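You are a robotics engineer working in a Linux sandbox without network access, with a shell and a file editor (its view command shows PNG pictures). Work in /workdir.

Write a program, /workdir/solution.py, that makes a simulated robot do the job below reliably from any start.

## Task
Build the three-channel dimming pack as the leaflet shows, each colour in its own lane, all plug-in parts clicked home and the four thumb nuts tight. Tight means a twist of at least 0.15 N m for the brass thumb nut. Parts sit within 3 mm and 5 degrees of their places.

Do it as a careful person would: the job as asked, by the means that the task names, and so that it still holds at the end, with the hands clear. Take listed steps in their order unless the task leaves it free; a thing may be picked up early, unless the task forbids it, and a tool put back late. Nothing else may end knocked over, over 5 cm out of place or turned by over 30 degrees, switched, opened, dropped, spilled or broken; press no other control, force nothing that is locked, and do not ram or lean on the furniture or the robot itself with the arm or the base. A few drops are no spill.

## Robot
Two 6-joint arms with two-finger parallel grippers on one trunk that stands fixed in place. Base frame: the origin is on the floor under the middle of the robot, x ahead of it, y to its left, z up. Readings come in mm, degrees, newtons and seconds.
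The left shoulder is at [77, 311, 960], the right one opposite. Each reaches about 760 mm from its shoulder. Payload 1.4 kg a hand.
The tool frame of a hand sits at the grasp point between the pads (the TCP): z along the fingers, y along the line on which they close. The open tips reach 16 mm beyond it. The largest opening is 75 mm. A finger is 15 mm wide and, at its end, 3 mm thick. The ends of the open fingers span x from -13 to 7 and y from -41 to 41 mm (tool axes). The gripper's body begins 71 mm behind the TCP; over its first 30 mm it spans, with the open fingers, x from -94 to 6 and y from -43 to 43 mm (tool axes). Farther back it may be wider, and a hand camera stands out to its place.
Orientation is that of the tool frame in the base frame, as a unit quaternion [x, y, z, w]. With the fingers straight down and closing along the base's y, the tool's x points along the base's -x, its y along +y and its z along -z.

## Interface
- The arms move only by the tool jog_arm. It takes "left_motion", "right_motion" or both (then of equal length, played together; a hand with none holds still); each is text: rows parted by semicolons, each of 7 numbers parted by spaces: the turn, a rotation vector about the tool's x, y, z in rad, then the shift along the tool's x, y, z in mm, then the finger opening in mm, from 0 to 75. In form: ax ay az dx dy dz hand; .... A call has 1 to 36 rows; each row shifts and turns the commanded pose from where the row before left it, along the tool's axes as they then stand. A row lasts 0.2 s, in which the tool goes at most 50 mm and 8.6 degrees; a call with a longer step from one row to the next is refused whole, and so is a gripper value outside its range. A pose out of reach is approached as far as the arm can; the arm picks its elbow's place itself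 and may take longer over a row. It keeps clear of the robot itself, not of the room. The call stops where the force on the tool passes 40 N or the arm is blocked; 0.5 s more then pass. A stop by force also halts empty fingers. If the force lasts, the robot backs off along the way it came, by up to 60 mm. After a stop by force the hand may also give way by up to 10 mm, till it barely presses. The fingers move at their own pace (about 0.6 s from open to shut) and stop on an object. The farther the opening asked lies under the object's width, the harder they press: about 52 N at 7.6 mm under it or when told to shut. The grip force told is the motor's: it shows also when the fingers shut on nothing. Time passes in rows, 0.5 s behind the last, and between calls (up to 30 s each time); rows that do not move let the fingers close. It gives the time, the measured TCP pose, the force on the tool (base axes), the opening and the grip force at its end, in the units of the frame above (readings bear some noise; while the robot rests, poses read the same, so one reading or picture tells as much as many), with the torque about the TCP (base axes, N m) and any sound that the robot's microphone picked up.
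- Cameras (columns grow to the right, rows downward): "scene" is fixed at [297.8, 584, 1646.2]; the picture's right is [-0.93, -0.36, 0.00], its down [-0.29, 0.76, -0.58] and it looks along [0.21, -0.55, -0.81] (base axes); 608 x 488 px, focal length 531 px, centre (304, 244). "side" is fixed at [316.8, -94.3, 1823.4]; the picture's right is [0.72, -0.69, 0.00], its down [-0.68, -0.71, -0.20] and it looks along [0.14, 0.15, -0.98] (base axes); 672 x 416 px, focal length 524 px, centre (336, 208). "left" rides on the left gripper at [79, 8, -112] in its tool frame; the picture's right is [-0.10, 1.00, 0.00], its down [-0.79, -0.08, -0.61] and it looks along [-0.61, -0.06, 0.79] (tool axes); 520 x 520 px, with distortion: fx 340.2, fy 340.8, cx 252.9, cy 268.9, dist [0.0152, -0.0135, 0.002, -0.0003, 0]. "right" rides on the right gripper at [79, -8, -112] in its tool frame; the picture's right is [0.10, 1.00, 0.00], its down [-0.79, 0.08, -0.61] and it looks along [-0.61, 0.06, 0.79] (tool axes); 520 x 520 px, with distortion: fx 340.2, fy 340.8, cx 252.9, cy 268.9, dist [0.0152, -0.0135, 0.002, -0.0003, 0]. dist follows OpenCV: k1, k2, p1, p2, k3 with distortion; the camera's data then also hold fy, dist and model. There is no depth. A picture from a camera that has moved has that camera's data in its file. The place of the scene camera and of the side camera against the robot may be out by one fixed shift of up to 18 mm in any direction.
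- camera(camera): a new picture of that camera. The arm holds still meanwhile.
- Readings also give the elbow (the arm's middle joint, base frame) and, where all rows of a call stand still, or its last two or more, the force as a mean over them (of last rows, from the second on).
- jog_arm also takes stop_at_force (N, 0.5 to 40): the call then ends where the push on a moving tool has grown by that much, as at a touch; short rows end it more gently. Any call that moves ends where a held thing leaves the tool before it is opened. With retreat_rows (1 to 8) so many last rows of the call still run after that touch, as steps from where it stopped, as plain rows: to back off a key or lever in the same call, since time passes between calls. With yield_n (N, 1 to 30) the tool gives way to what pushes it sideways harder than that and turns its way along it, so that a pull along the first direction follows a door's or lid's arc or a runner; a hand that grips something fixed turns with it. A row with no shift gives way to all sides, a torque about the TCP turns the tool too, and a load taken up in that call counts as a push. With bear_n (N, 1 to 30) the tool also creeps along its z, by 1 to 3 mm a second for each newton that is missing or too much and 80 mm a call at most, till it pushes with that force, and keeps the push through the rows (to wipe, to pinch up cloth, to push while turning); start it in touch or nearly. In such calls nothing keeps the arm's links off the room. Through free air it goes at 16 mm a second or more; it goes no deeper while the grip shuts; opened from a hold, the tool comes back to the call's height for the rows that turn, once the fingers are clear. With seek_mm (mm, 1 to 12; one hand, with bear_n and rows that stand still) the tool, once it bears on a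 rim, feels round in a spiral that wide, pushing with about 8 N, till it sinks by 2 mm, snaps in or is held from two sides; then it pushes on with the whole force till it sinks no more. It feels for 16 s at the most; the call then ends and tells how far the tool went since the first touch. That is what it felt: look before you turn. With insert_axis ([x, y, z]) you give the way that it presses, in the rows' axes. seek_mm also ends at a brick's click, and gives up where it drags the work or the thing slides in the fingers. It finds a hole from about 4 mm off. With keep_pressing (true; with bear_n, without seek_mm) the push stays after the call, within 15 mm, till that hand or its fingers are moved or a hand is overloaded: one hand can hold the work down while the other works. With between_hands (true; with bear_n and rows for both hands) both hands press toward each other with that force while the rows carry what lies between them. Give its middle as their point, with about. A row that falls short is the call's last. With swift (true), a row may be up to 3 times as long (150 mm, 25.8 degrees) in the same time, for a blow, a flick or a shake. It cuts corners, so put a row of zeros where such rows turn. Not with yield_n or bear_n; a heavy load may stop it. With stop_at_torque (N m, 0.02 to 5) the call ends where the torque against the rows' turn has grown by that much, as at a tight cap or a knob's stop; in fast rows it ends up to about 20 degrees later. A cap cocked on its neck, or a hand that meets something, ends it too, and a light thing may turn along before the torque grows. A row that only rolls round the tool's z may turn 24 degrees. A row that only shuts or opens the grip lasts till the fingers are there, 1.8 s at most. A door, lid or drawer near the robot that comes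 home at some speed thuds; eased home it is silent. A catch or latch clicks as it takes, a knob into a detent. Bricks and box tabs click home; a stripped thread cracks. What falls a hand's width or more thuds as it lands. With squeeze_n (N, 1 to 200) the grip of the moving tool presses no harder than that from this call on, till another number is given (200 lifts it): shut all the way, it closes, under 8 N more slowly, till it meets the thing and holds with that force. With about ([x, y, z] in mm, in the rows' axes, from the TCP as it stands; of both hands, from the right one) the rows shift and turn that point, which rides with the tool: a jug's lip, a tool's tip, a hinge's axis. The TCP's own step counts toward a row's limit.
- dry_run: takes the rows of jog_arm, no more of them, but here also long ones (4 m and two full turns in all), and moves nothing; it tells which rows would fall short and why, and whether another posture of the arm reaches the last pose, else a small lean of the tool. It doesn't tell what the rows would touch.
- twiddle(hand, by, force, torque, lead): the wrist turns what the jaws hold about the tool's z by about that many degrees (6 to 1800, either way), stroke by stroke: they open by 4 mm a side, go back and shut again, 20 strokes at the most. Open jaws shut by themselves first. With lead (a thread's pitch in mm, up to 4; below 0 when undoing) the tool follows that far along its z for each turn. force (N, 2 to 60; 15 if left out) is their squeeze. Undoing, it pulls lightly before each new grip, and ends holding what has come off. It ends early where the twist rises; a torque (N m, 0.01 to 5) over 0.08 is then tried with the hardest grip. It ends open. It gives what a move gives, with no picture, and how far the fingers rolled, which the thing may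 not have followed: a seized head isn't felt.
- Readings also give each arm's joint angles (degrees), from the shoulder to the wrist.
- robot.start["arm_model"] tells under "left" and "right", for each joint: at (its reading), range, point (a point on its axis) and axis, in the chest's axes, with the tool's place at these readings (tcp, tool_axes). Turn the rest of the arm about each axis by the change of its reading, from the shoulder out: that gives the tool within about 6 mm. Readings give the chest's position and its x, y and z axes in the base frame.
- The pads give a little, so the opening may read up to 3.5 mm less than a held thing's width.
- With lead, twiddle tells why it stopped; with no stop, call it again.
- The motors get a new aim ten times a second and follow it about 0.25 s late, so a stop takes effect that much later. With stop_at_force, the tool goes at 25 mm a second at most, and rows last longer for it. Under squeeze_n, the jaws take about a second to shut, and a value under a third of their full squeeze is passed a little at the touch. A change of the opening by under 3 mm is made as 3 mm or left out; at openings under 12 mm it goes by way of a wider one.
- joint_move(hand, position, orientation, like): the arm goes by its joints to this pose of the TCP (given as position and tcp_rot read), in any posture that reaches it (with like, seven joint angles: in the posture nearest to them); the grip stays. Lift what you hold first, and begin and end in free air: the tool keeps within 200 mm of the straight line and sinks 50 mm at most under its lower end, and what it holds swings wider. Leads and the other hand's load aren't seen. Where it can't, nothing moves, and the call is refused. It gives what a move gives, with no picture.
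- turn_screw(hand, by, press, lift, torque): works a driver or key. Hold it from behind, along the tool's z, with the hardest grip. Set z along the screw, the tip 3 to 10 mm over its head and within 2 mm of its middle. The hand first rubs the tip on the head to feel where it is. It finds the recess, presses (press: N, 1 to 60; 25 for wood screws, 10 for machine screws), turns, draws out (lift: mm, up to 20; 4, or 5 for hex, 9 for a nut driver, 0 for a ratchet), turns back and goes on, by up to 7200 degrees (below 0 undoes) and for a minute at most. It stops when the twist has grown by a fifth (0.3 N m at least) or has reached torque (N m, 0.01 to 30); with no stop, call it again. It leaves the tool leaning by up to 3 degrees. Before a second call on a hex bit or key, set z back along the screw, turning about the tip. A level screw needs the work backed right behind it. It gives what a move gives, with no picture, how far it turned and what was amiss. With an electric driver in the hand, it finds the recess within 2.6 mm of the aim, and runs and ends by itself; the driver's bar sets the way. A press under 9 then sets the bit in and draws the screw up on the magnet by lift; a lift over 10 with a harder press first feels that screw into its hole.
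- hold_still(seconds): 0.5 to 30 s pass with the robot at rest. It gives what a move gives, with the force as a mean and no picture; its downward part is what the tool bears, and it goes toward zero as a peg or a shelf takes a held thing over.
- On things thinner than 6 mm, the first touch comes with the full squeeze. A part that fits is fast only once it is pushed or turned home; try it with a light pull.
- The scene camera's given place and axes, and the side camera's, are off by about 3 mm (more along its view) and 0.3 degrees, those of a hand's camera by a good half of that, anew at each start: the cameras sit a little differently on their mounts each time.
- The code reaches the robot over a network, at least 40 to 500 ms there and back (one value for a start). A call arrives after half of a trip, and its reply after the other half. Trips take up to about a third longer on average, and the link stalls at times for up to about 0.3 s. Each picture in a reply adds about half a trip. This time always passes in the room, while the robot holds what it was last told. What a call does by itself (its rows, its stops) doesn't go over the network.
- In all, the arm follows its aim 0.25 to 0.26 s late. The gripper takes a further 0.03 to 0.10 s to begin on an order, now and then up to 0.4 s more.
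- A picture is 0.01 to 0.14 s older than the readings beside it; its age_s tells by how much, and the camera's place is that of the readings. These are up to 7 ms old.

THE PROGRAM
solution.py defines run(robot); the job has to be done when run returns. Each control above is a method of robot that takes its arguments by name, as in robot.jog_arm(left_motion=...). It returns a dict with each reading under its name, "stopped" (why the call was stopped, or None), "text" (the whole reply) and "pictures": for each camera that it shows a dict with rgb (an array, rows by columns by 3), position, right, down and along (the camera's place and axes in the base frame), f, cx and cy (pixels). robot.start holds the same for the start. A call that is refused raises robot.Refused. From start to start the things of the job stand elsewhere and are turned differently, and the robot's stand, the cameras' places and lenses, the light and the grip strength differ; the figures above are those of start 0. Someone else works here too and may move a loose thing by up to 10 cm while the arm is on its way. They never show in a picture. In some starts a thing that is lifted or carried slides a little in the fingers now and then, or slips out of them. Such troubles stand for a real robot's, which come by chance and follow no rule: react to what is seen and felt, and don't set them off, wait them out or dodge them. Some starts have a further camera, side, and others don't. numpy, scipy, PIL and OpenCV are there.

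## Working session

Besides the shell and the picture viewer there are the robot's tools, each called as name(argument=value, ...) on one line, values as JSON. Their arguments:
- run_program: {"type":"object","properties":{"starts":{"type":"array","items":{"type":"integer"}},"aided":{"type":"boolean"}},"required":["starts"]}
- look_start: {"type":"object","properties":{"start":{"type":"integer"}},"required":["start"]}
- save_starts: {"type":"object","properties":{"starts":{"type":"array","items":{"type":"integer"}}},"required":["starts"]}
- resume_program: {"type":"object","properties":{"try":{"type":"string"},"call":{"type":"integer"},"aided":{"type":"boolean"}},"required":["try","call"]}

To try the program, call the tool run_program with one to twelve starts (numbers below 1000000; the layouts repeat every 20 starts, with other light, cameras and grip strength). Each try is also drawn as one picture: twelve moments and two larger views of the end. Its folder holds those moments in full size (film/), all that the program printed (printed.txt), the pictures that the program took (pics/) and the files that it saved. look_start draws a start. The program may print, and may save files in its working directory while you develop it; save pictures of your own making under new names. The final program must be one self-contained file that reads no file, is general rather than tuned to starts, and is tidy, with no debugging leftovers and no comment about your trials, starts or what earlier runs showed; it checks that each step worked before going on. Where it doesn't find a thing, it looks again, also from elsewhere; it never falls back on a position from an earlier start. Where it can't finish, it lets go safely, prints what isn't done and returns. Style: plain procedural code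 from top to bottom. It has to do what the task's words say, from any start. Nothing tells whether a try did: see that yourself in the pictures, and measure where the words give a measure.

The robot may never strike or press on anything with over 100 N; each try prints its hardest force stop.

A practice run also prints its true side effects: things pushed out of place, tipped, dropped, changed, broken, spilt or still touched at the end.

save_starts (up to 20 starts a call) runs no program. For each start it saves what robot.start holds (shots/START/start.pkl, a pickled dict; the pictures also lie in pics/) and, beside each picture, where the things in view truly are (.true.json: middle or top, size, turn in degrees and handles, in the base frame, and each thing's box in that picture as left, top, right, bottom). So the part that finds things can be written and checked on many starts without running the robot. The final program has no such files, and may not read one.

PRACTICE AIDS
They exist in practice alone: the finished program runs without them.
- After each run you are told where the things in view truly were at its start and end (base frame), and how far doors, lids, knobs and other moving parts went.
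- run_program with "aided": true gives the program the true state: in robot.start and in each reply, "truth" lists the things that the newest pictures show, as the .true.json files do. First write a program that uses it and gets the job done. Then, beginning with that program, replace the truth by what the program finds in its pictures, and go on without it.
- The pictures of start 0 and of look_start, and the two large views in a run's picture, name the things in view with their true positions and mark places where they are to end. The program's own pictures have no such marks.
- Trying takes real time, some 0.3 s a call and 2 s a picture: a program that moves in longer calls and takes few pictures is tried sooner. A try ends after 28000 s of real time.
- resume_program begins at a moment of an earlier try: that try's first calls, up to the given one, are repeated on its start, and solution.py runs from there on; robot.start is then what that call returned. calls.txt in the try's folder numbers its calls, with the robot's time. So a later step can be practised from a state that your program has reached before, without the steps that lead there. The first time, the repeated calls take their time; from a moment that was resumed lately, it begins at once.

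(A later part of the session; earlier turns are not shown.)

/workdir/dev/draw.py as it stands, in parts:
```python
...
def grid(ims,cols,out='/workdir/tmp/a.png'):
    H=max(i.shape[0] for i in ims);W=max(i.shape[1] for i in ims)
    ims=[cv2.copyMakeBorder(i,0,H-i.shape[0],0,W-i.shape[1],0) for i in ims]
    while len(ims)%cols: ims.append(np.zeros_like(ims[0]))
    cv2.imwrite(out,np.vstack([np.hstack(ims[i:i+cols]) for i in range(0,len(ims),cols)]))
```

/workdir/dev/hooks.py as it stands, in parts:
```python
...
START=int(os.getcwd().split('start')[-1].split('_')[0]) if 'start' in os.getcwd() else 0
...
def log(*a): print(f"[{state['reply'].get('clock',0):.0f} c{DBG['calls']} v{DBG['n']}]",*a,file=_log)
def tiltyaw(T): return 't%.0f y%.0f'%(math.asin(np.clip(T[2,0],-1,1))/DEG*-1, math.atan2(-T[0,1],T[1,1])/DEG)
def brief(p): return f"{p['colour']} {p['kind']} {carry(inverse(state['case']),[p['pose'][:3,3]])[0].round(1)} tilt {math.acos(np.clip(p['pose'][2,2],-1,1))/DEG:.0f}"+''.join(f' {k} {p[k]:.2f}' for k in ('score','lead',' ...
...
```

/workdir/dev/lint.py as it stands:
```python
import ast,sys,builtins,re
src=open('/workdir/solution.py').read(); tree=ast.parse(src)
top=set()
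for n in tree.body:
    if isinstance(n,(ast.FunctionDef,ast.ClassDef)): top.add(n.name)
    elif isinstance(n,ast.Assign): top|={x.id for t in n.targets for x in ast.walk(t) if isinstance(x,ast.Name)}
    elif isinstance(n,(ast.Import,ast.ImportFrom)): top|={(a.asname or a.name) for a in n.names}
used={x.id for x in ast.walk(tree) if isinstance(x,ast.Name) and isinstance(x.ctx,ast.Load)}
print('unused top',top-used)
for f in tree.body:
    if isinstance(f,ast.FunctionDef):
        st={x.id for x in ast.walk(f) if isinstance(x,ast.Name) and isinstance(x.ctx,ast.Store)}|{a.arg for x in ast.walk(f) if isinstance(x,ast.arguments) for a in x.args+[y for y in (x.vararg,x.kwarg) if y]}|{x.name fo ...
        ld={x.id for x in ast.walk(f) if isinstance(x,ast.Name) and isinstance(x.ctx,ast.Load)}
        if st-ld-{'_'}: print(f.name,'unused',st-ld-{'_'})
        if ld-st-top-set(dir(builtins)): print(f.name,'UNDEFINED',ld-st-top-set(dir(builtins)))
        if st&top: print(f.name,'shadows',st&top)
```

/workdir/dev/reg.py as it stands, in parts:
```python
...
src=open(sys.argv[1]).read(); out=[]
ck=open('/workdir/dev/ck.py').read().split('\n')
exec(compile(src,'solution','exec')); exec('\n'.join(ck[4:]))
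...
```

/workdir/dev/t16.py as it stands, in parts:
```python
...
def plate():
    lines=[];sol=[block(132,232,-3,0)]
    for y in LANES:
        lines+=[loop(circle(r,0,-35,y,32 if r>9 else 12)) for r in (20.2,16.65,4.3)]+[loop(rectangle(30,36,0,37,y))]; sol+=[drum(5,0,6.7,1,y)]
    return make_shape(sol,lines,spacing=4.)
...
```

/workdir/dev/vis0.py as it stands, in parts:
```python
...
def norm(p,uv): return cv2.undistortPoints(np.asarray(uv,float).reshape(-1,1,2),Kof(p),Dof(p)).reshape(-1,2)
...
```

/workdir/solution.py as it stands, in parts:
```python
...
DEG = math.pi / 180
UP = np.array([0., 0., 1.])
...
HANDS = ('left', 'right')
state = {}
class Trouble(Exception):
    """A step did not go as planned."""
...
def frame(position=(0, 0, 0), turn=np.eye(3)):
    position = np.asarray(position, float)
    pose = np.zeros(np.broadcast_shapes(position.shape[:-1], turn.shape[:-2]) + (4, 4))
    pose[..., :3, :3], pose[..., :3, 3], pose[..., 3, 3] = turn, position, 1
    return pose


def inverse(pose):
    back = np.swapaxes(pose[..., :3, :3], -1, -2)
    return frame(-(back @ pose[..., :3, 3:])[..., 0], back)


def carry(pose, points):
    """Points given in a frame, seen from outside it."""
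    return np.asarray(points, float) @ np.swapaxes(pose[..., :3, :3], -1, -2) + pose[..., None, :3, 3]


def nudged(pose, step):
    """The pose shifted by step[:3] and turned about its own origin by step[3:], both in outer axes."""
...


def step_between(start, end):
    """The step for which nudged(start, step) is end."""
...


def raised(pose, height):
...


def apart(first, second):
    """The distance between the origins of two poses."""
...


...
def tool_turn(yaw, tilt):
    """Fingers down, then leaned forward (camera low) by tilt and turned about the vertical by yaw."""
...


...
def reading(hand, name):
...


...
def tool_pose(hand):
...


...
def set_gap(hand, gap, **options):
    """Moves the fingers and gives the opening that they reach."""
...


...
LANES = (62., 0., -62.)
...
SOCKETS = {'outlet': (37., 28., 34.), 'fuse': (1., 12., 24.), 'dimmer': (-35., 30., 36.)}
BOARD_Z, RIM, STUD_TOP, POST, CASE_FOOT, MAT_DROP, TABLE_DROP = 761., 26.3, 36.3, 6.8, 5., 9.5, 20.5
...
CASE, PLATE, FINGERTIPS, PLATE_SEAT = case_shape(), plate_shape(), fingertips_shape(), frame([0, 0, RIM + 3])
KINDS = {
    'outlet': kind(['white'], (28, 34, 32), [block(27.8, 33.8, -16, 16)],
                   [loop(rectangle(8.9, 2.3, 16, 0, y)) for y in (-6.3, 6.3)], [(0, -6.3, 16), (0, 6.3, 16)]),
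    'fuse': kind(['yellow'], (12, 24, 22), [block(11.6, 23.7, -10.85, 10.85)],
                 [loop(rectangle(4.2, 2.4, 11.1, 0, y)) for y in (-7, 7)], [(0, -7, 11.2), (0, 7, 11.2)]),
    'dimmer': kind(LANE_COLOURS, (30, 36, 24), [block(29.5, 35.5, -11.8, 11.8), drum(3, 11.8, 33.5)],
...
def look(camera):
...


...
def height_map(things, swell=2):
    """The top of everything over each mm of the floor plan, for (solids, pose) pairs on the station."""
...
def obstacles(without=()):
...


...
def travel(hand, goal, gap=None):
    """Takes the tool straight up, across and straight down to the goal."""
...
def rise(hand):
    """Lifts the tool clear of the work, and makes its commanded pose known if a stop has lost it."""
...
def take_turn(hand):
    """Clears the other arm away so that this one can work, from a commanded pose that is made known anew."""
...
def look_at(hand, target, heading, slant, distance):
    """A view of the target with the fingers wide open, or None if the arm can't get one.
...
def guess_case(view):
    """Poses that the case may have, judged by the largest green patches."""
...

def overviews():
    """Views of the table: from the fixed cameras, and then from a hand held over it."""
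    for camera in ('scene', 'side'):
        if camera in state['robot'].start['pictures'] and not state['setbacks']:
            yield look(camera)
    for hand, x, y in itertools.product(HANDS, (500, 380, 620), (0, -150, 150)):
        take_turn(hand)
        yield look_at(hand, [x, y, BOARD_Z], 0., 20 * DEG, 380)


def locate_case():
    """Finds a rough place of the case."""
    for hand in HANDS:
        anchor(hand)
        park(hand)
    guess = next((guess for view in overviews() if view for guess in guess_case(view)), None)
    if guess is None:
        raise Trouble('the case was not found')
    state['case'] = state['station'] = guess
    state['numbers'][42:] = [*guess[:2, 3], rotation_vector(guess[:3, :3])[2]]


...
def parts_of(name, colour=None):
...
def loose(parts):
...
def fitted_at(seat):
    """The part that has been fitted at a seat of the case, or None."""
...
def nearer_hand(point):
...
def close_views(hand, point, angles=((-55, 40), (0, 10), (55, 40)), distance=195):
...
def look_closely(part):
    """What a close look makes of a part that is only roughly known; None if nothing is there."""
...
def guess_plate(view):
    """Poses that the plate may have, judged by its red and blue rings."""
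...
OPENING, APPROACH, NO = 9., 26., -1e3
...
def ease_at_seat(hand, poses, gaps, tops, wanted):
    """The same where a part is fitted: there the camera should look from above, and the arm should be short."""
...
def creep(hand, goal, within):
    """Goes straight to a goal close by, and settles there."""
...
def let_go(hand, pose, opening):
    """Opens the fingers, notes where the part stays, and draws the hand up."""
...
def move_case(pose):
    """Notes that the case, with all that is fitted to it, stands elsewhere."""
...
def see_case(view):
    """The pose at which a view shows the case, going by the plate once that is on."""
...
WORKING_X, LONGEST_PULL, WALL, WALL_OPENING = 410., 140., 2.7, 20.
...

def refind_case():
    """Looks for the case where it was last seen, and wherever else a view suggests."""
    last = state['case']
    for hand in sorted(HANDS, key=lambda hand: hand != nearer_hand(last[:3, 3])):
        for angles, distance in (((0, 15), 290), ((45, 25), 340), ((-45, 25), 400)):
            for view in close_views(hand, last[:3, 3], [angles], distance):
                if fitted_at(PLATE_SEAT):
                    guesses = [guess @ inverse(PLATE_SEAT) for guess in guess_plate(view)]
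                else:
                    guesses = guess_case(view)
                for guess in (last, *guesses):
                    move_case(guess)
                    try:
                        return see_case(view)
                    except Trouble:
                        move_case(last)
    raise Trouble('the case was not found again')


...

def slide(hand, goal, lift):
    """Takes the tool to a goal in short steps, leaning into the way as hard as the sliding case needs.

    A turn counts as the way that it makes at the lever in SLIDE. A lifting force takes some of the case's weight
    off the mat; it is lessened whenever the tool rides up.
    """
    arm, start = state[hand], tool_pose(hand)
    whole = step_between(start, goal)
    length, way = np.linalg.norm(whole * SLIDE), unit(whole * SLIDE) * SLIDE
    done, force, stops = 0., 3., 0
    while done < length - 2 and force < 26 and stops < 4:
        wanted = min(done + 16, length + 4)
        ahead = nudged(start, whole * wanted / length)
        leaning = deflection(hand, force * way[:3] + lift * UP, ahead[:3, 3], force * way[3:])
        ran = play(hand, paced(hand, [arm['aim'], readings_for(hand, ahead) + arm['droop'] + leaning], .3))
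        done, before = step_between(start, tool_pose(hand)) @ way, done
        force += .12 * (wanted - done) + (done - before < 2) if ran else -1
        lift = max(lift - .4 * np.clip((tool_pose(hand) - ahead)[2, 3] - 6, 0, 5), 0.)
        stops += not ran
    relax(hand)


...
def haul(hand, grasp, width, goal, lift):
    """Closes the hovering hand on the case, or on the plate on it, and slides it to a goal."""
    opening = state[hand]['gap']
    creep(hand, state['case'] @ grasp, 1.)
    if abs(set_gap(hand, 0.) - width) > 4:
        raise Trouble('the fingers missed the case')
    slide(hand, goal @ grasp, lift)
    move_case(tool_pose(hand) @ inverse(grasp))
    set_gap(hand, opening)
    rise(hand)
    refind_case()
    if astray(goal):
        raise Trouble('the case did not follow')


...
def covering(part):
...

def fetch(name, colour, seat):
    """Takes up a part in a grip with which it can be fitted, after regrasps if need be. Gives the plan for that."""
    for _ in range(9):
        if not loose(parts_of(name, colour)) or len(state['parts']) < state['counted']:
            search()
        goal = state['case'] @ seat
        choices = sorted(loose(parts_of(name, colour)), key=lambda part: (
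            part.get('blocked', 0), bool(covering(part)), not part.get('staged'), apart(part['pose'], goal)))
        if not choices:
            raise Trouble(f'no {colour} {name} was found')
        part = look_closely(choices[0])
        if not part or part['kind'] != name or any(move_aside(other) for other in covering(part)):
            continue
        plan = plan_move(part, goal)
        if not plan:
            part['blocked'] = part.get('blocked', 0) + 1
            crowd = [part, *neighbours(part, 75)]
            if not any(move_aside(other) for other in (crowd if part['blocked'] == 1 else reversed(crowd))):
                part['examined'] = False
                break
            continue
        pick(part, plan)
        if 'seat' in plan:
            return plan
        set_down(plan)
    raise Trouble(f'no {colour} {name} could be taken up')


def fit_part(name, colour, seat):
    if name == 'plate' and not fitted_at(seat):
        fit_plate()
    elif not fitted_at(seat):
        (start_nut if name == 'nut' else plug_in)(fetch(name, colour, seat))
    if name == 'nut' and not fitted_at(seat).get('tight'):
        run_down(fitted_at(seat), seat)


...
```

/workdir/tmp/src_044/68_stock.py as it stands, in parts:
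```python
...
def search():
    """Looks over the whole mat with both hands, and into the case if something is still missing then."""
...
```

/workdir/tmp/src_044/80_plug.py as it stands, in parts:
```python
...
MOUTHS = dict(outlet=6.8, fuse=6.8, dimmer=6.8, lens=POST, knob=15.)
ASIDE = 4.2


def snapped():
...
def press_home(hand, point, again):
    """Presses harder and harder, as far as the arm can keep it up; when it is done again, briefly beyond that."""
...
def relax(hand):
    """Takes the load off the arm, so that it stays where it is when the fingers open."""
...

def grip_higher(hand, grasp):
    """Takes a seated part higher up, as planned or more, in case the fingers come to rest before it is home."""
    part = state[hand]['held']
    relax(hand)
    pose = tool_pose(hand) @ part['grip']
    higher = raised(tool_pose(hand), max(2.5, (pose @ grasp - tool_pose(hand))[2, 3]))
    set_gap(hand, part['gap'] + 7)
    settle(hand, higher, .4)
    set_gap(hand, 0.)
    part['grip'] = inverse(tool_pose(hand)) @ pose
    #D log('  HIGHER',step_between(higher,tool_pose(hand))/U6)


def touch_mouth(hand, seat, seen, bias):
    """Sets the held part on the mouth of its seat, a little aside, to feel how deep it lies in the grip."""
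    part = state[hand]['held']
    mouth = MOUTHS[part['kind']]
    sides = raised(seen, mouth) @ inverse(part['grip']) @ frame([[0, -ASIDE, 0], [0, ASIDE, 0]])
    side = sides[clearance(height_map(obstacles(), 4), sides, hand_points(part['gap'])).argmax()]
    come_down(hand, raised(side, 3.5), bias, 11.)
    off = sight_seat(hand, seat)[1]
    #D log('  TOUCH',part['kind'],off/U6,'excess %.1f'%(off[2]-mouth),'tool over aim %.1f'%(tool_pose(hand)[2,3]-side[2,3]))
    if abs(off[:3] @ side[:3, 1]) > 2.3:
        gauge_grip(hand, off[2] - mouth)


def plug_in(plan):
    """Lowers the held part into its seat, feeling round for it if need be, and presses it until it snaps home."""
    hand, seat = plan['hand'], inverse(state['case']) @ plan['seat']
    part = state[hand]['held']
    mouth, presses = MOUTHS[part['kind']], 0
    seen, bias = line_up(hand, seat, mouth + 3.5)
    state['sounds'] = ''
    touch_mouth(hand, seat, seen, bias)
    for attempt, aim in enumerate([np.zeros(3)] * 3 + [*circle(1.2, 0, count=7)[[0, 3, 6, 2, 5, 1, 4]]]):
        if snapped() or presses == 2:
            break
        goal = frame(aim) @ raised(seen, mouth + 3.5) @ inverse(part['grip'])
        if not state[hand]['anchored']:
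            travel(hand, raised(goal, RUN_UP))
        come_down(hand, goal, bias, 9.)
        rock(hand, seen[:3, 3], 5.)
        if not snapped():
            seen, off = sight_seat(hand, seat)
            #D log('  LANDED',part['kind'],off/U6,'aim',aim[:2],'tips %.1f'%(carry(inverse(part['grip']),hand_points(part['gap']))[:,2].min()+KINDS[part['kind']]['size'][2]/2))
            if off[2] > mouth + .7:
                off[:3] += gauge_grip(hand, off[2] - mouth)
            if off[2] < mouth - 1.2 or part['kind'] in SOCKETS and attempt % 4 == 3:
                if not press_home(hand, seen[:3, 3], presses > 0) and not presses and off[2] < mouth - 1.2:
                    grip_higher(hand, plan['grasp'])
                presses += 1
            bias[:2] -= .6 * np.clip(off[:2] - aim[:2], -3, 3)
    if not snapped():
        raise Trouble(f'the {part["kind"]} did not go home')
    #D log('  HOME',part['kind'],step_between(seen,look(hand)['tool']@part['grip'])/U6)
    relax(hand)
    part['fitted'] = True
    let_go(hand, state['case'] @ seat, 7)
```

View /workdir/tmp/a.png

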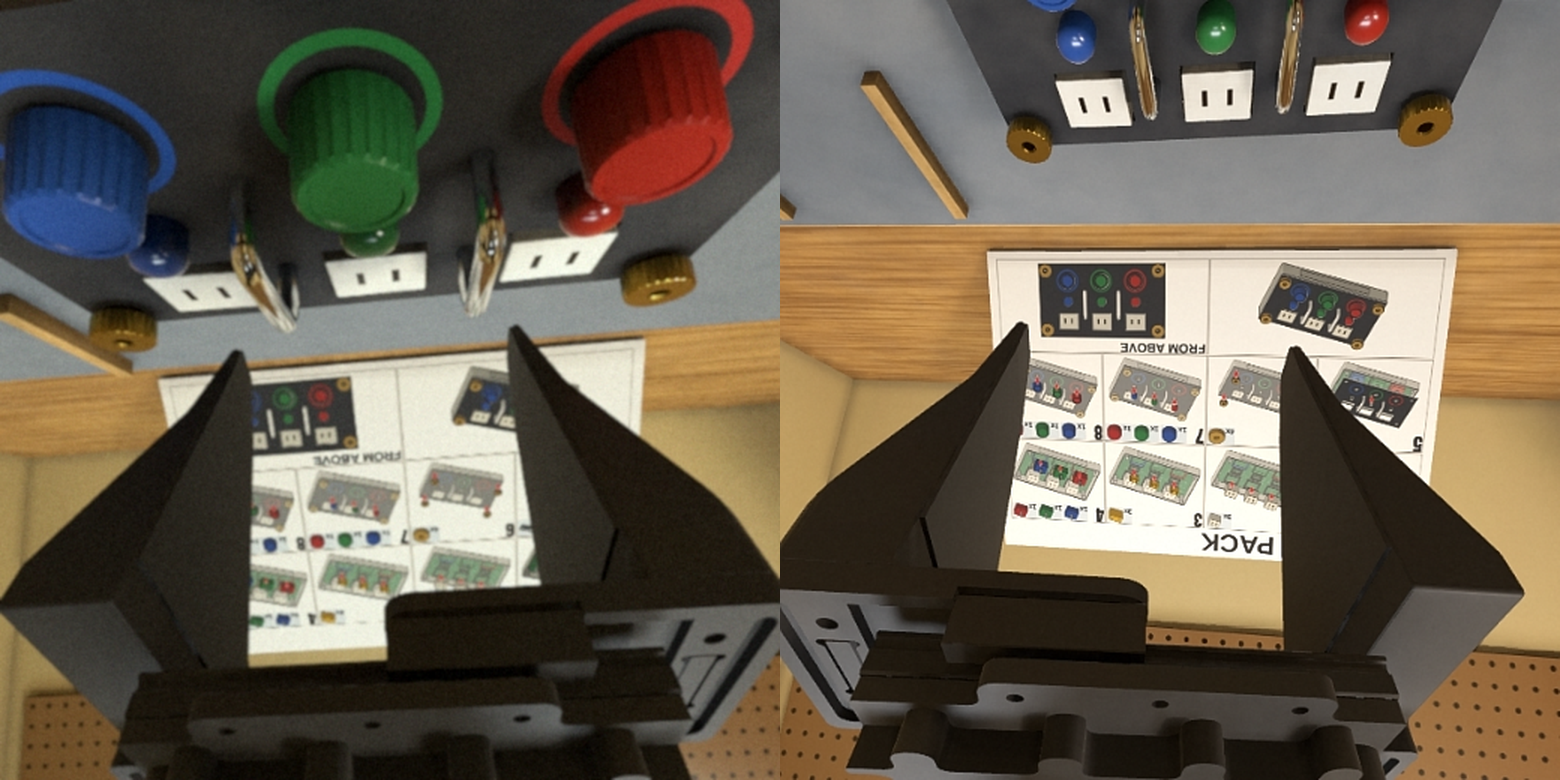

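```bash
cd /workdir && cat runs/04[0-5]_start*/log.txt | grep -o "heard:[^']*" | sed 's/[0-9.]\+ s//g' | sort | uniq -c | sort -rn | head; for r in runs/04[0-5]_start*; do grep -A14 "HIGHER" $r/log.txt 2>/dev/null | grep "HIGHER\|LANDED\|press\|HOME\|TROUBLE\|!!" | cut -c1-150 | sed "s|^|${r#runs/} |"; done | head -120; cat dev/sub.py
```

```text
    510 heard: snap
040_start136 [1212 c902 v227]   HIGHER [-0.08  0.57 -1.05  0.16  0.02 -0.11]
040_start136 [1218 c905 v228]   LANDED dimmer [ 0.19  0.22  3.91 -0.44  0.56  0.21] aim [0. 0.] tips 6.8
040_start136 [1221 c906 v228]     press 36 J2 11.3 
040_start136 [1221 c907 v228]   !! jog_arm stopped in row 8 (left hand): the arm was blocked (hand on something outside); the commanded pose is now the measured on
040_start136 [1223 c907 v228]     press 43 J2 13.6 
040_start136 [1223 c908 v228]   !! jog_arm stopped in row 7 (left hand): the force on the tool passed its limit at 46 N (the readings are from after the stop); the
040_start136 [1225 c908 v228]     press 50 J2 15.8 
040_start136 [1225 c908 v228] TROUBLE the dimmer did not go home
040_start137 [2089 c1247 v323]   HIGHER [ 0.14 -0.87 -3.34  0.12  0.11  0.06]
040_start137 [2097 c1253 v324]   LANDED lens [ 1.27  0.42  0.46 -0.24  0.12 -0.28] aim [1.2 0. ] tips 1.1
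040_start137 [2101 c1254 v324]     press 36 J2 11.3 
040_start137 [2101 c1255 v324]   !! jog_arm stopped in row 7 (left hand): the force on the tool passed its limit at 43 N (the readings are from after the stop); th
040_start137 [2103 c1255 v324]     press 44 J2 13.6 
040_start137 [2103 c1256 v324]   !! jog_arm stopped in row 7 (left hand): the force on the tool passed its limit at 50 N (the readings are from after the stop); th
040_start137 [2105 c1256 v324]     press 51 J2 15.8 
040_start137 [2105 c1256 v324] TROUBLE the lens did not go home
043_start140 [2513 c1524 v397]   HIGHER [ 0.01  0.08  0.7  -0.    0.    0.12]
043_start140 [2518 c1527 v398]   LANDED knob [ 1.49 -0.68  4.97  0.85  1.31 -0.13] aim [0. 0.] tips 8.4
043_start140 [2518 c1528 v398]   !! jog_arm None ['heard: snap']
043_start140 [2522 c1528 v398]     press 29 J2 11.3 snap
043_start140 [2522 c1529 v399]   HOME knob [ 1.23 -1.09  3.17  1.05  1.14 -0.27]
043_start145 [986 c697 v199]   HIGHER [-0.88 -0.03 -0.08  0.25  0.23 -0.35]
043_start145 [991 c700 v200]   LANDED dimmer [ 1.78 -0.33 -0.88  0.33 -0.38  0.01] aim [0. 0.] tips 11.1
043_start145 [991 c701 v200]   !! jog_arm None ['heard: snap']
043_start145 [994 c701 v200]     press 38 J2 10.4 snap
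043_start145 [994 c702 v201]   HOME dimmer [ 2.1  -0.52 -2.37  0.43 -0.73  0.09]
043_start149 [2484 c1557 v392]   HIGHER [ 0.6   1.21  1.39 -0.19 -0.14 -0.15]
043_start149 [2489 c1560 v393]   LANDED knob [-0.19 -2.64  5.82 -1.27  0.73 -0.36] aim [0. 0.] tips 9.9
043_start149 [2489 c1561 v393]   !! jog_arm None ['heard: snap']
043_start149 [2492 c1561 v393]     press 37 J2 11.3 snap
043_start149 [2492 c1562 v394]   HOME knob [-1.39 -2.1   4.75 -1.09  1.03 -0.58]
043_start150 [2376 c1419 v353]   HIGHER [ 0.61 -0.25  0.46 -0.11  0.12 -0.06]
043_start150 [2376 c1420 v354]   HOME lens [-0.16  1.06 -0.31  0.64  0.01 -0.16]
045_start169 [949 c682 v181]   HIGHER [-0.93 -0.15  0.33  0.02  0.3   0.07]
045_start169 [954 c685 v182]   LANDED dimmer [ 0.8   0.24  5.8   0.1   0.17 -0.28] aim [0. 0.] tips 14.6
045_start169 [960 c688 v183]   LANDED dimmer [-0.31 -2.66  4.89  6.14 -0.4  -0.48] aim [0. 0.] tips 17.2
045_start169 [962 c689 v183]     press 37 J2 11.3 
045_start169 [962 c690 v183]   !! jog_arm stopped in row 8 (right hand): the arm was blocked; the commanded pose is now the measured one []
045_start169 [965 c690 v183]     press 44 J2 13.6 
045_start169 [965 c691 v183]   !! jog_arm stopped in row 7 (right hand): the force on the tool passed its limit at 42 N (the readings are from after the stop); the
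045_start169 [966 c691 v183]     press 52 J2 15.8 
045_start169 [966 c691 v183] TROUBLE the dimmer did not go home
045_start191 [751 c584 v153]   HIGHER [ 0.68  0.66  3.72  0.08 -0.08 -0.05]
045_start191 [756 c587 v154]   LANDED fuse [ 0.15  1.48  3.8  -0.15 -0.06 -0.12] aim [0. 0.] tips 18.6
045_start191 [759 c588 v154]     press 35 J2 11.3 
045_start191 [759 c589 v154]   !! jog_arm stopped in row 7 (right hand): the force on the tool passed its limit at 42 N (the readings are from after the stop); the
045_start191 [761 c589 v154]     press 42 J2 13.6 snap
045_start191 [761 c590 v155]   HOME fuse [-2.63 -1.66 -4.48 -0.33  0.57  0.28]
def sub(f,a,b):
    f=f if '/' in f else __import__('glob').glob(f'/workdir/src/{f}_*.py')[0]
    s=open(f).read(); assert s.count(a)==1,(f,a,s.count(a)); open(f,'w').write(s.replace(a,b))
```

```bash
cd /workdir && python3 - <<'E'
import glob,re,collections
C=collections.defaultdict(list)
for f in sorted(glob.glob('runs/04[2-5]_start*/log.txt')):
    seq=[]
    for l in open(f):
        if ' TOUCH ' in l: seq=[]
        m=re.search(r' press (\d+)',l)
        if m: seq.append(int(m[1]))
        m=re.search(r'HOME (\w+)',l)
        if m: C[m[1]].append((len(seq),seq[-1] if seq else 0))
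for k,v in C.items(): print(k,len(v),sorted(collections.Counter(a for a,b in v).items()), 'max force',max(b for a,b in v))
E
```

```text
outlet 72 [(1, 44), (2, 28)] max force 30
fuse 72 [(1, 66), (2, 5), (5, 1)] max force 42
dimmer 72 [(1, 61), (2, 9), (3, 1), (4, 1)] max force 38
lens 72 [(0, 28), (1, 43), (3, 1)] max force 38
knob 72 [(1, 65), (2, 4), (3, 1), (4, 2)] max force 37
```

```bash
cd /workdir && cp -r src tmp/src_046 && python3 - <<'E'
import sys; sys.path.insert(0,'/workdir/dev'); from sub import sub
s=open('src/80_plug.py').read()
a=s.index('def grip_higher'); b=s.index('def touch_mouth')
open('src/80_plug.py','w').write(s[:a]+s[b:])
sub('80','''ASIDE = 4.2
''','''ASIDE, FINGERTIP, SHAFT_OPENING = 4.2, np.array([4.5, 0., 14.5]), 14.
''')
sub('80','''    mouth, presses = MOUTHS[part['kind']], 0
''','''    mouth, presses, entered = MOUTHS[part['kind']], 0, False
''')
sub('80','''            if off[2] < mouth - 1.2 or part['kind'] in SOCKETS and attempt % 4 == 3:
                if not press_home(hand, seen[:3, 3], presses > 0) and not presses and off[2] < mouth - 1.2:
                    grip_higher(hand, plan['grasp'])
                presses += 1
''','''            entered = off[2] < mouth - 1.2
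            if entered or part['kind'] in SOCKETS and attempt % 4 == 3:
                press_home(hand, seen[:3, 3], presses > 0)
                presses += 1
''')
sub('80','''    if not snapped():
        raise Trouble(f'the {part["kind"]} did not go home')
    #D log('  HOME',part['kind'],step_between(seen,look(hand)['tool']@part['grip'])/U6)
    relax(hand)
    part['fitted'] = True
    let_go(hand, state['case'] @ seat, 7)
''','''    #D log('  HOME' if snapped() else '  SHORT',part['kind'],step_between(seen,look(hand)['tool']@part['grip'])/U6)
    if snapped() or entered:
        relax(hand)
        part.update(fitted=snapped(), examined=False, staged=0)
        let_go(hand, state['case'] @ seat, 7)
    if not part.get('fitted'):
        raise Trouble(f'the {part["kind"]} did not go home')


def stands_in(part, seat):
    """Whether a loose part stands upright in a seat of the case, or on its mouth."""
    off = inverse(state['case'] @ seat) @ part['pose']
    squarely = off[2, 2] > math.cos(14 * DEG) and (KINDS[part['kind']]['round'] or abs(off[0, 0]) > math.cos(14 * DEG))
    return squarely and np.linalg.norm(off[:2, 3]) < 4.5 and off[2, 3] < MOUTHS[part['kind']] + 3


def push_home(part, seat):
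    """Presses with the fingertips on the top of a part that stands in its seat, until it snaps home."""
    gap, top = SHAFT_OPENING * (part['kind'] == 'dimmer'), KINDS[part['kind']]['body'][:, 2].max()
    yaws, tilts = (grid.ravel() * DEG for grid in np.meshgrid(np.arange(-180, 180, 15), np.arange(4, 25, 4)))
    touches, tops = seat @ frame(top * UP, tool_turn(yaws, tilts)) @ frame(-FINGERTIP), height_map(obstacles([part]))
    scores = {hand: ease_at_seat(hand, state['case'] @ touches, gap, tops, True) for hand in HANDS}
    hand = max(HANDS, key=lambda hand: scores[hand].max())
    part['pushed'] = True
    if scores[hand].max() < NO / 2:
        raise Trouble(f'the {part["kind"]} cannot be pushed home')
    touch = touches[scores[hand].argmax()]
    #D log('  PUSH',brief(part),hand,tiltyaw(state['case']@touch))
    take_turn(hand)
    travel(hand, raised(state['case'] @ touch, APPROACH), gap)
    touch = see_case(look(hand)) @ touch
    creep(hand, raised(touch, APPROACH), 1.5)
    creep(hand, raised(touch, max((part['pose'] - state['case'] @ seat)[2, 3], 2.) + 1), .8)
    #D look(hand)
    home = any(press_home(hand, carry(touch, [FINGERTIP])[0], again) for again in (False, True))
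    #D log('  PUSHED',home,step_between(touch,look(hand)['tool'])/U6)
    relax(hand)
    rise(hand)
    if not home:
        raise Trouble(f'the {part["kind"]} did not go home')
    part.update(fitted=True, pose=state['case'] @ seat)
''')

sub('88','''def refind_case():
    """Looks for the case where it was last seen, and wherever else a view suggests."""
    last = state['case']
    for hand in sorted(HANDS, key=lambda hand: hand != nearer_hand(last[:3, 3])):
        for angles, distance in (((0, 15), 290), ((45, 25), 340), ((-45, 25), 400)):
            for view in close_views(hand, last[:3, 3], [angles], distance):
                if fitted_at(PLATE_SEAT):
                    guesses = [guess @ inverse(PLATE_SEAT) for guess in guess_plate(view)]
                else:
                    guesses = guess_case(view)
                for guess in (last, *guesses):
                    move_case(guess)
                    try:
                        return see_case(view)
                    except Trouble:
                        move_case(last)
    raise Trouble('the case was not found again')
''','''def views_around(point):
    """Views of a point from both hands, and then of the whole table."""
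    for hand in sorted(HANDS, key=lambda hand: hand != nearer_hand(point)):
        for angles, distance in (((0, 15), 290), ((45, 25), 340), ((-45, 25), 400)):
            yield from close_views(hand, point, [angles], distance)
    yield from table_views()


def refind_case():
    """Looks for the case where it was last seen, and wherever else a view suggests."""
    last = state['case']
    for view in views_around(last[:3, 3]):
        if fitted_at(PLATE_SEAT):
            guesses = [guess @ inverse(PLATE_SEAT) for guess in guess_plate(view)]
        else:
            guesses = guess_case(view)
        for guess in (last, *guesses):
            move_case(guess)
            try:
                return see_case(view)
            except Trouble:
                move_case(last)
    raise Trouble('the case was not found again')
''')
sub('60','''def overviews():
    """Views of the table: from the fixed cameras, and then from a hand held over it."""
    for camera in ('scene', 'side'):
        if camera in state['robot'].start['pictures'] and not state['setbacks']:
            yield look(camera)
    for hand, x, y in itertools.product(HANDS, (500, 380, 620), (0, -150, 150)):
        take_turn(hand)
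        yield look_at(hand, [x, y, BOARD_Z], 0., 20 * DEG, 380)
''','''def table_views():
    """Views of the table from a hand held over it, one by one."""
    for hand, x, y in itertools.product(HANDS, (500, 380, 620), (0, -150, 150)):
        take_turn(hand)
        yield from filter(None, [look_at(hand, [x, y, BOARD_Z], 0., 20 * DEG, 380)])
''')
sub('60','''    """Finds a rough place of the case."""
''','''    """Finds a rough place of the case, with the fixed cameras or else with a hand's."""
''')
sub('60','''    guess = next((guess for view in overviews() if view for guess in guess_case(view)), None)
''','''    fixed = [name for name in ('scene', 'side') if name in state['robot'].start['pictures'] and not state['setbacks']]
    views = itertools.chain(map(look, fixed), table_views())
    guess = next((guess for view in views for guess in guess_case(view)), None)
''')
sub('88','''def slide(hand, goal, lift):
    """Takes the tool to a goal in short steps, leaning into the way as hard as the sliding case needs.
''','''def slide(hand, grasp, goal, lift):
    """Takes the gripped case to a goal in short steps, while the grip holds, leaning into the way as hard as needed.
''')
sub('88','''    arm, start = state[hand], tool_pose(hand)
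    whole = step_between(start, goal)
''','''    arm, start, gap = state[hand], tool_pose(hand), reading(hand, 'finger_gap')
    whole = step_between(start, goal @ grasp)
''')
sub('88','''        done, before = step_between(start, tool_pose(hand)) @ way, done
''','''        if reading(hand, 'finger_gap') < gap - 4 or 'left the tool' in state['reply']['text']:
            break
        move_case(tool_pose(hand) @ inverse(grasp))
        done, before = step_between(start, tool_pose(hand)) @ way, done
''')
sub('88','''    opening = state[hand]['gap']
''','')
sub('88','''    slide(hand, goal @ grasp, lift)
    move_case(tool_pose(hand) @ inverse(grasp))
    set_gap(hand, opening)
''','''    slide(hand, grasp, goal, lift)
    set_gap(hand, reading(hand, 'finger_gap') + WALL_OPENING - WALL)
''')

sub('90','''def fetch(name, colour, seat):
    """Takes up a part in a grip with which it can be fitted, after regrasps if need be. Gives the plan for that."""
    for _ in range(9):
        if not loose(parts_of(name, colour)) or len(state['parts']) < state['counted']:
            search()
        goal = state['case'] @ seat
        choices = sorted(loose(parts_of(name, colour)), key=lambda part: (
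            part.get('blocked', 0), bool(covering(part)), not part.get('staged'), apart(part['pose'], goal)))
''','''def in_case(part):
    """Whether a part lies in the case or on its plate."""
    return (np.abs(carry(inverse(state['case']), [part['pose'][:3, 3]])[0, :2]) < (64, 114)).all()


def fetch(name, colour, seat):
    """Takes up a part in a grip with which it can be fitted, after regrasps if need be. Gives the plan for that."""
    for _ in range(9):
        if not loose(parts_of(name, colour)) or len(state['parts']) < state['counted']:
            search()
        goal = state['case'] @ seat
        choices = sorted(loose(parts_of(name, colour)), key=lambda part: (
            not in_case(part), part.get('blocked', 0), bool(covering(part)), not part.get('staged'),
            apart(part['pose'], goal)))
''')
sub('90','''def fit_part(name, colour, seat):
    if name == 'plate' and not fitted_at(seat):
''','''def finish_seated(name, colour, seat):
    """Pushes home a part that has been left standing in its seat. If that fails once, it is taken out and put in anew."""
    if len(state['parts']) < state['counted']:
        search()
    for part in loose(state['parts']):
        if part['colour'] == colour and apart(part['pose'], state['case'] @ seat) < 25 and not part.get('pushed'):
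            part = look_closely(part)
            if part and part['kind'] == name and stands_in(part, seat):
                return push_home(part, seat)


def fit_part(name, colour, seat):
    if not state['setbacks']:
        state['sounds'] = ''
    elif name in MOUTHS and not fitted_at(seat):
        finish_seated(name, colour, seat)
    if name == 'plate' and not fitted_at(seat):
''')
E
python3 dev/build.py && python3 dev/lint.py; grep -n '.\{121,\}' solution.py
```

```text
2337 lines
unused top {'run'}
2258:    """Pushes home a part that has been left standing in its seat. If that fails once, it is taken out and put in anew."""
```

```bash
cd /workdir && python3 - <<'E'
import sys; sys.path.insert(0,'/workdir/dev'); from sub import sub
sub('80',"part.update(fitted=snapped(), examined=False, staged=0)","part.update(fitted=snapped(), examined=False, pushed=False)")
sub('80',"    part['pushed'] = True\n","    part.update(pushed=True, examined=False)\n")
sub('90',"Pushes home a part that has been left standing in its seat. If that fails once, it is taken out and put in anew.","Pushes home a part that has been left standing in its seat, unless that has been tried in vain.")
sub('90',"        if part and abs(reading(hand, 'finger_gap') - part['gap']) < 3:\n","        if part and abs(reading(hand, 'finger_gap') - part['gap']) < 3 and not snapped():\n")
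sub('90','"""Puts down what a hand still holds, opens the fingers and lifts the hands clear."""','"""Puts down what a hand still holds, unless it has snapped home, opens the fingers and lifts the hands clear."""')
E
cat > dev/x7.py <<'E'
TIME_LIMIT = 7000.
INJ=dict(mode=None,count=0)
_fit_part=fit_part
def fit_part(name,colour,seat):
    if not state['setbacks']:
        INJ['mode']=None
        if name in MOUTHS:
            k=list(MOUTHS).index(name)
            if abs(seat[1,3]-LANES[(START+k)%3])<1: INJ['mode']=['short','lost','lost','pushfail'][(START+k)%4]; log('INJECT',name,INJ['mode'])
    return _fit_part(name,colour,seat)
fit_part.__name__='fit_part'
_press_home=press_home
def press_home(hand,point,again):
    held=state[hand].get('held')
    if INJ['mode']=='lost' and held:
        INJ['mode']=None; relax(hand); set_gap(hand,held['gap']+7); raise Trouble('injected loss')
    if INJ['mode'] in ('short','pushfail') and held:
        if again: INJ['mode']='pushfail2' if INJ['mode']=='pushfail' else None
        return False
    if INJ['mode']=='pushfail2' and not held:
        if again: INJ['mode']=None
        return False
    return _press_home(hand,point,again)
_slide=slide
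def slide(hand,grasp,goal,lift):
    if fitted_at(PLATE_SEAT) and not state['setbacks'] and np.linalg.norm(step_between(state['case'],goal)[:3])>80:
        log('INJECT slide'); _slide(hand,grasp,nudged(state['case'],step_between(state['case'],goal)*.25),lift)
        if START%2: move_case(goal)
        return
    return _slide(hand,grasp,goal,lift)
E
python3 dev/build.py && python3 dev/lint.py; grep -n '.\{121,\}' solution.py; cp solution.py tmp/solution_049.py; python3 dev/build.py dev/hooks.py dev/x6.py dev/x7.py; python3 -c "
import ast; ast.parse(open('/workdir/solution.py').read())"; sed -n '/^def plug_in/,/^def stands_in/p' src/80_plug.py
```

```text
2337 lines
unused top {'run'}
2476 lines
def plug_in(plan):
    """Lowers the held part into its seat, feeling round for it if need be, and presses it until it snaps home."""
    hand, seat = plan['hand'], inverse(state['case']) @ plan['seat']
    part = state[hand]['held']
    mouth, presses, entered = MOUTHS[part['kind']], 0, False
    seen, bias = line_up(hand, seat, mouth + 3.5)
    state['sounds'] = ''
    touch_mouth(hand, seat, seen, bias)
    for attempt, aim in enumerate([np.zeros(3)] * 3 + [*circle(1.2, 0, count=7)[[0, 3, 6, 2, 5, 1, 4]]]):
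        if snapped() or presses == 2:
            break
        goal = frame(aim) @ raised(seen, mouth + 3.5) @ inverse(part['grip'])
        if not state[hand]['anchored']:
            travel(hand, raised(goal, RUN_UP))
        come_down(hand, goal, bias, 9.)
        rock(hand, seen[:3, 3], 5.)
        if not snapped():
            seen, off = sight_seat(hand, seat)
            #D log('  LANDED',part['kind'],off/U6,'aim',aim[:2],'tips %.1f'%(carry(inverse(part['grip']),hand_points(part['gap']))[:,2].min()+KINDS[part['kind']]['size'][2]/2))
            if off[2] > mouth + .7:
                off[:3] += gauge_grip(hand, off[2] - mouth)
            entered = off[2] < mouth - 1.2
            if entered or part['kind'] in SOCKETS and attempt % 4 == 3:
                press_home(hand, seen[:3, 3], presses > 0)
                presses += 1
            bias[:2] -= .6 * np.clip(off[:2] - aim[:2], -3, 3)
    #D log('  HOME' if snapped() else '  SHORT',part['kind'],step_between(seen,look(hand)['tool']@part['grip'])/U6)
    if snapped() or entered:
        relax(hand)
        part.update(fitted=snapped(), examined=False, pushed=False)
        let_go(hand, state['case'] @ seat, 7)
    if not part.get('fitted'):
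        raise Trouble(f'the {part["kind"]} did not go home')


def stands_in(part, seat):
```

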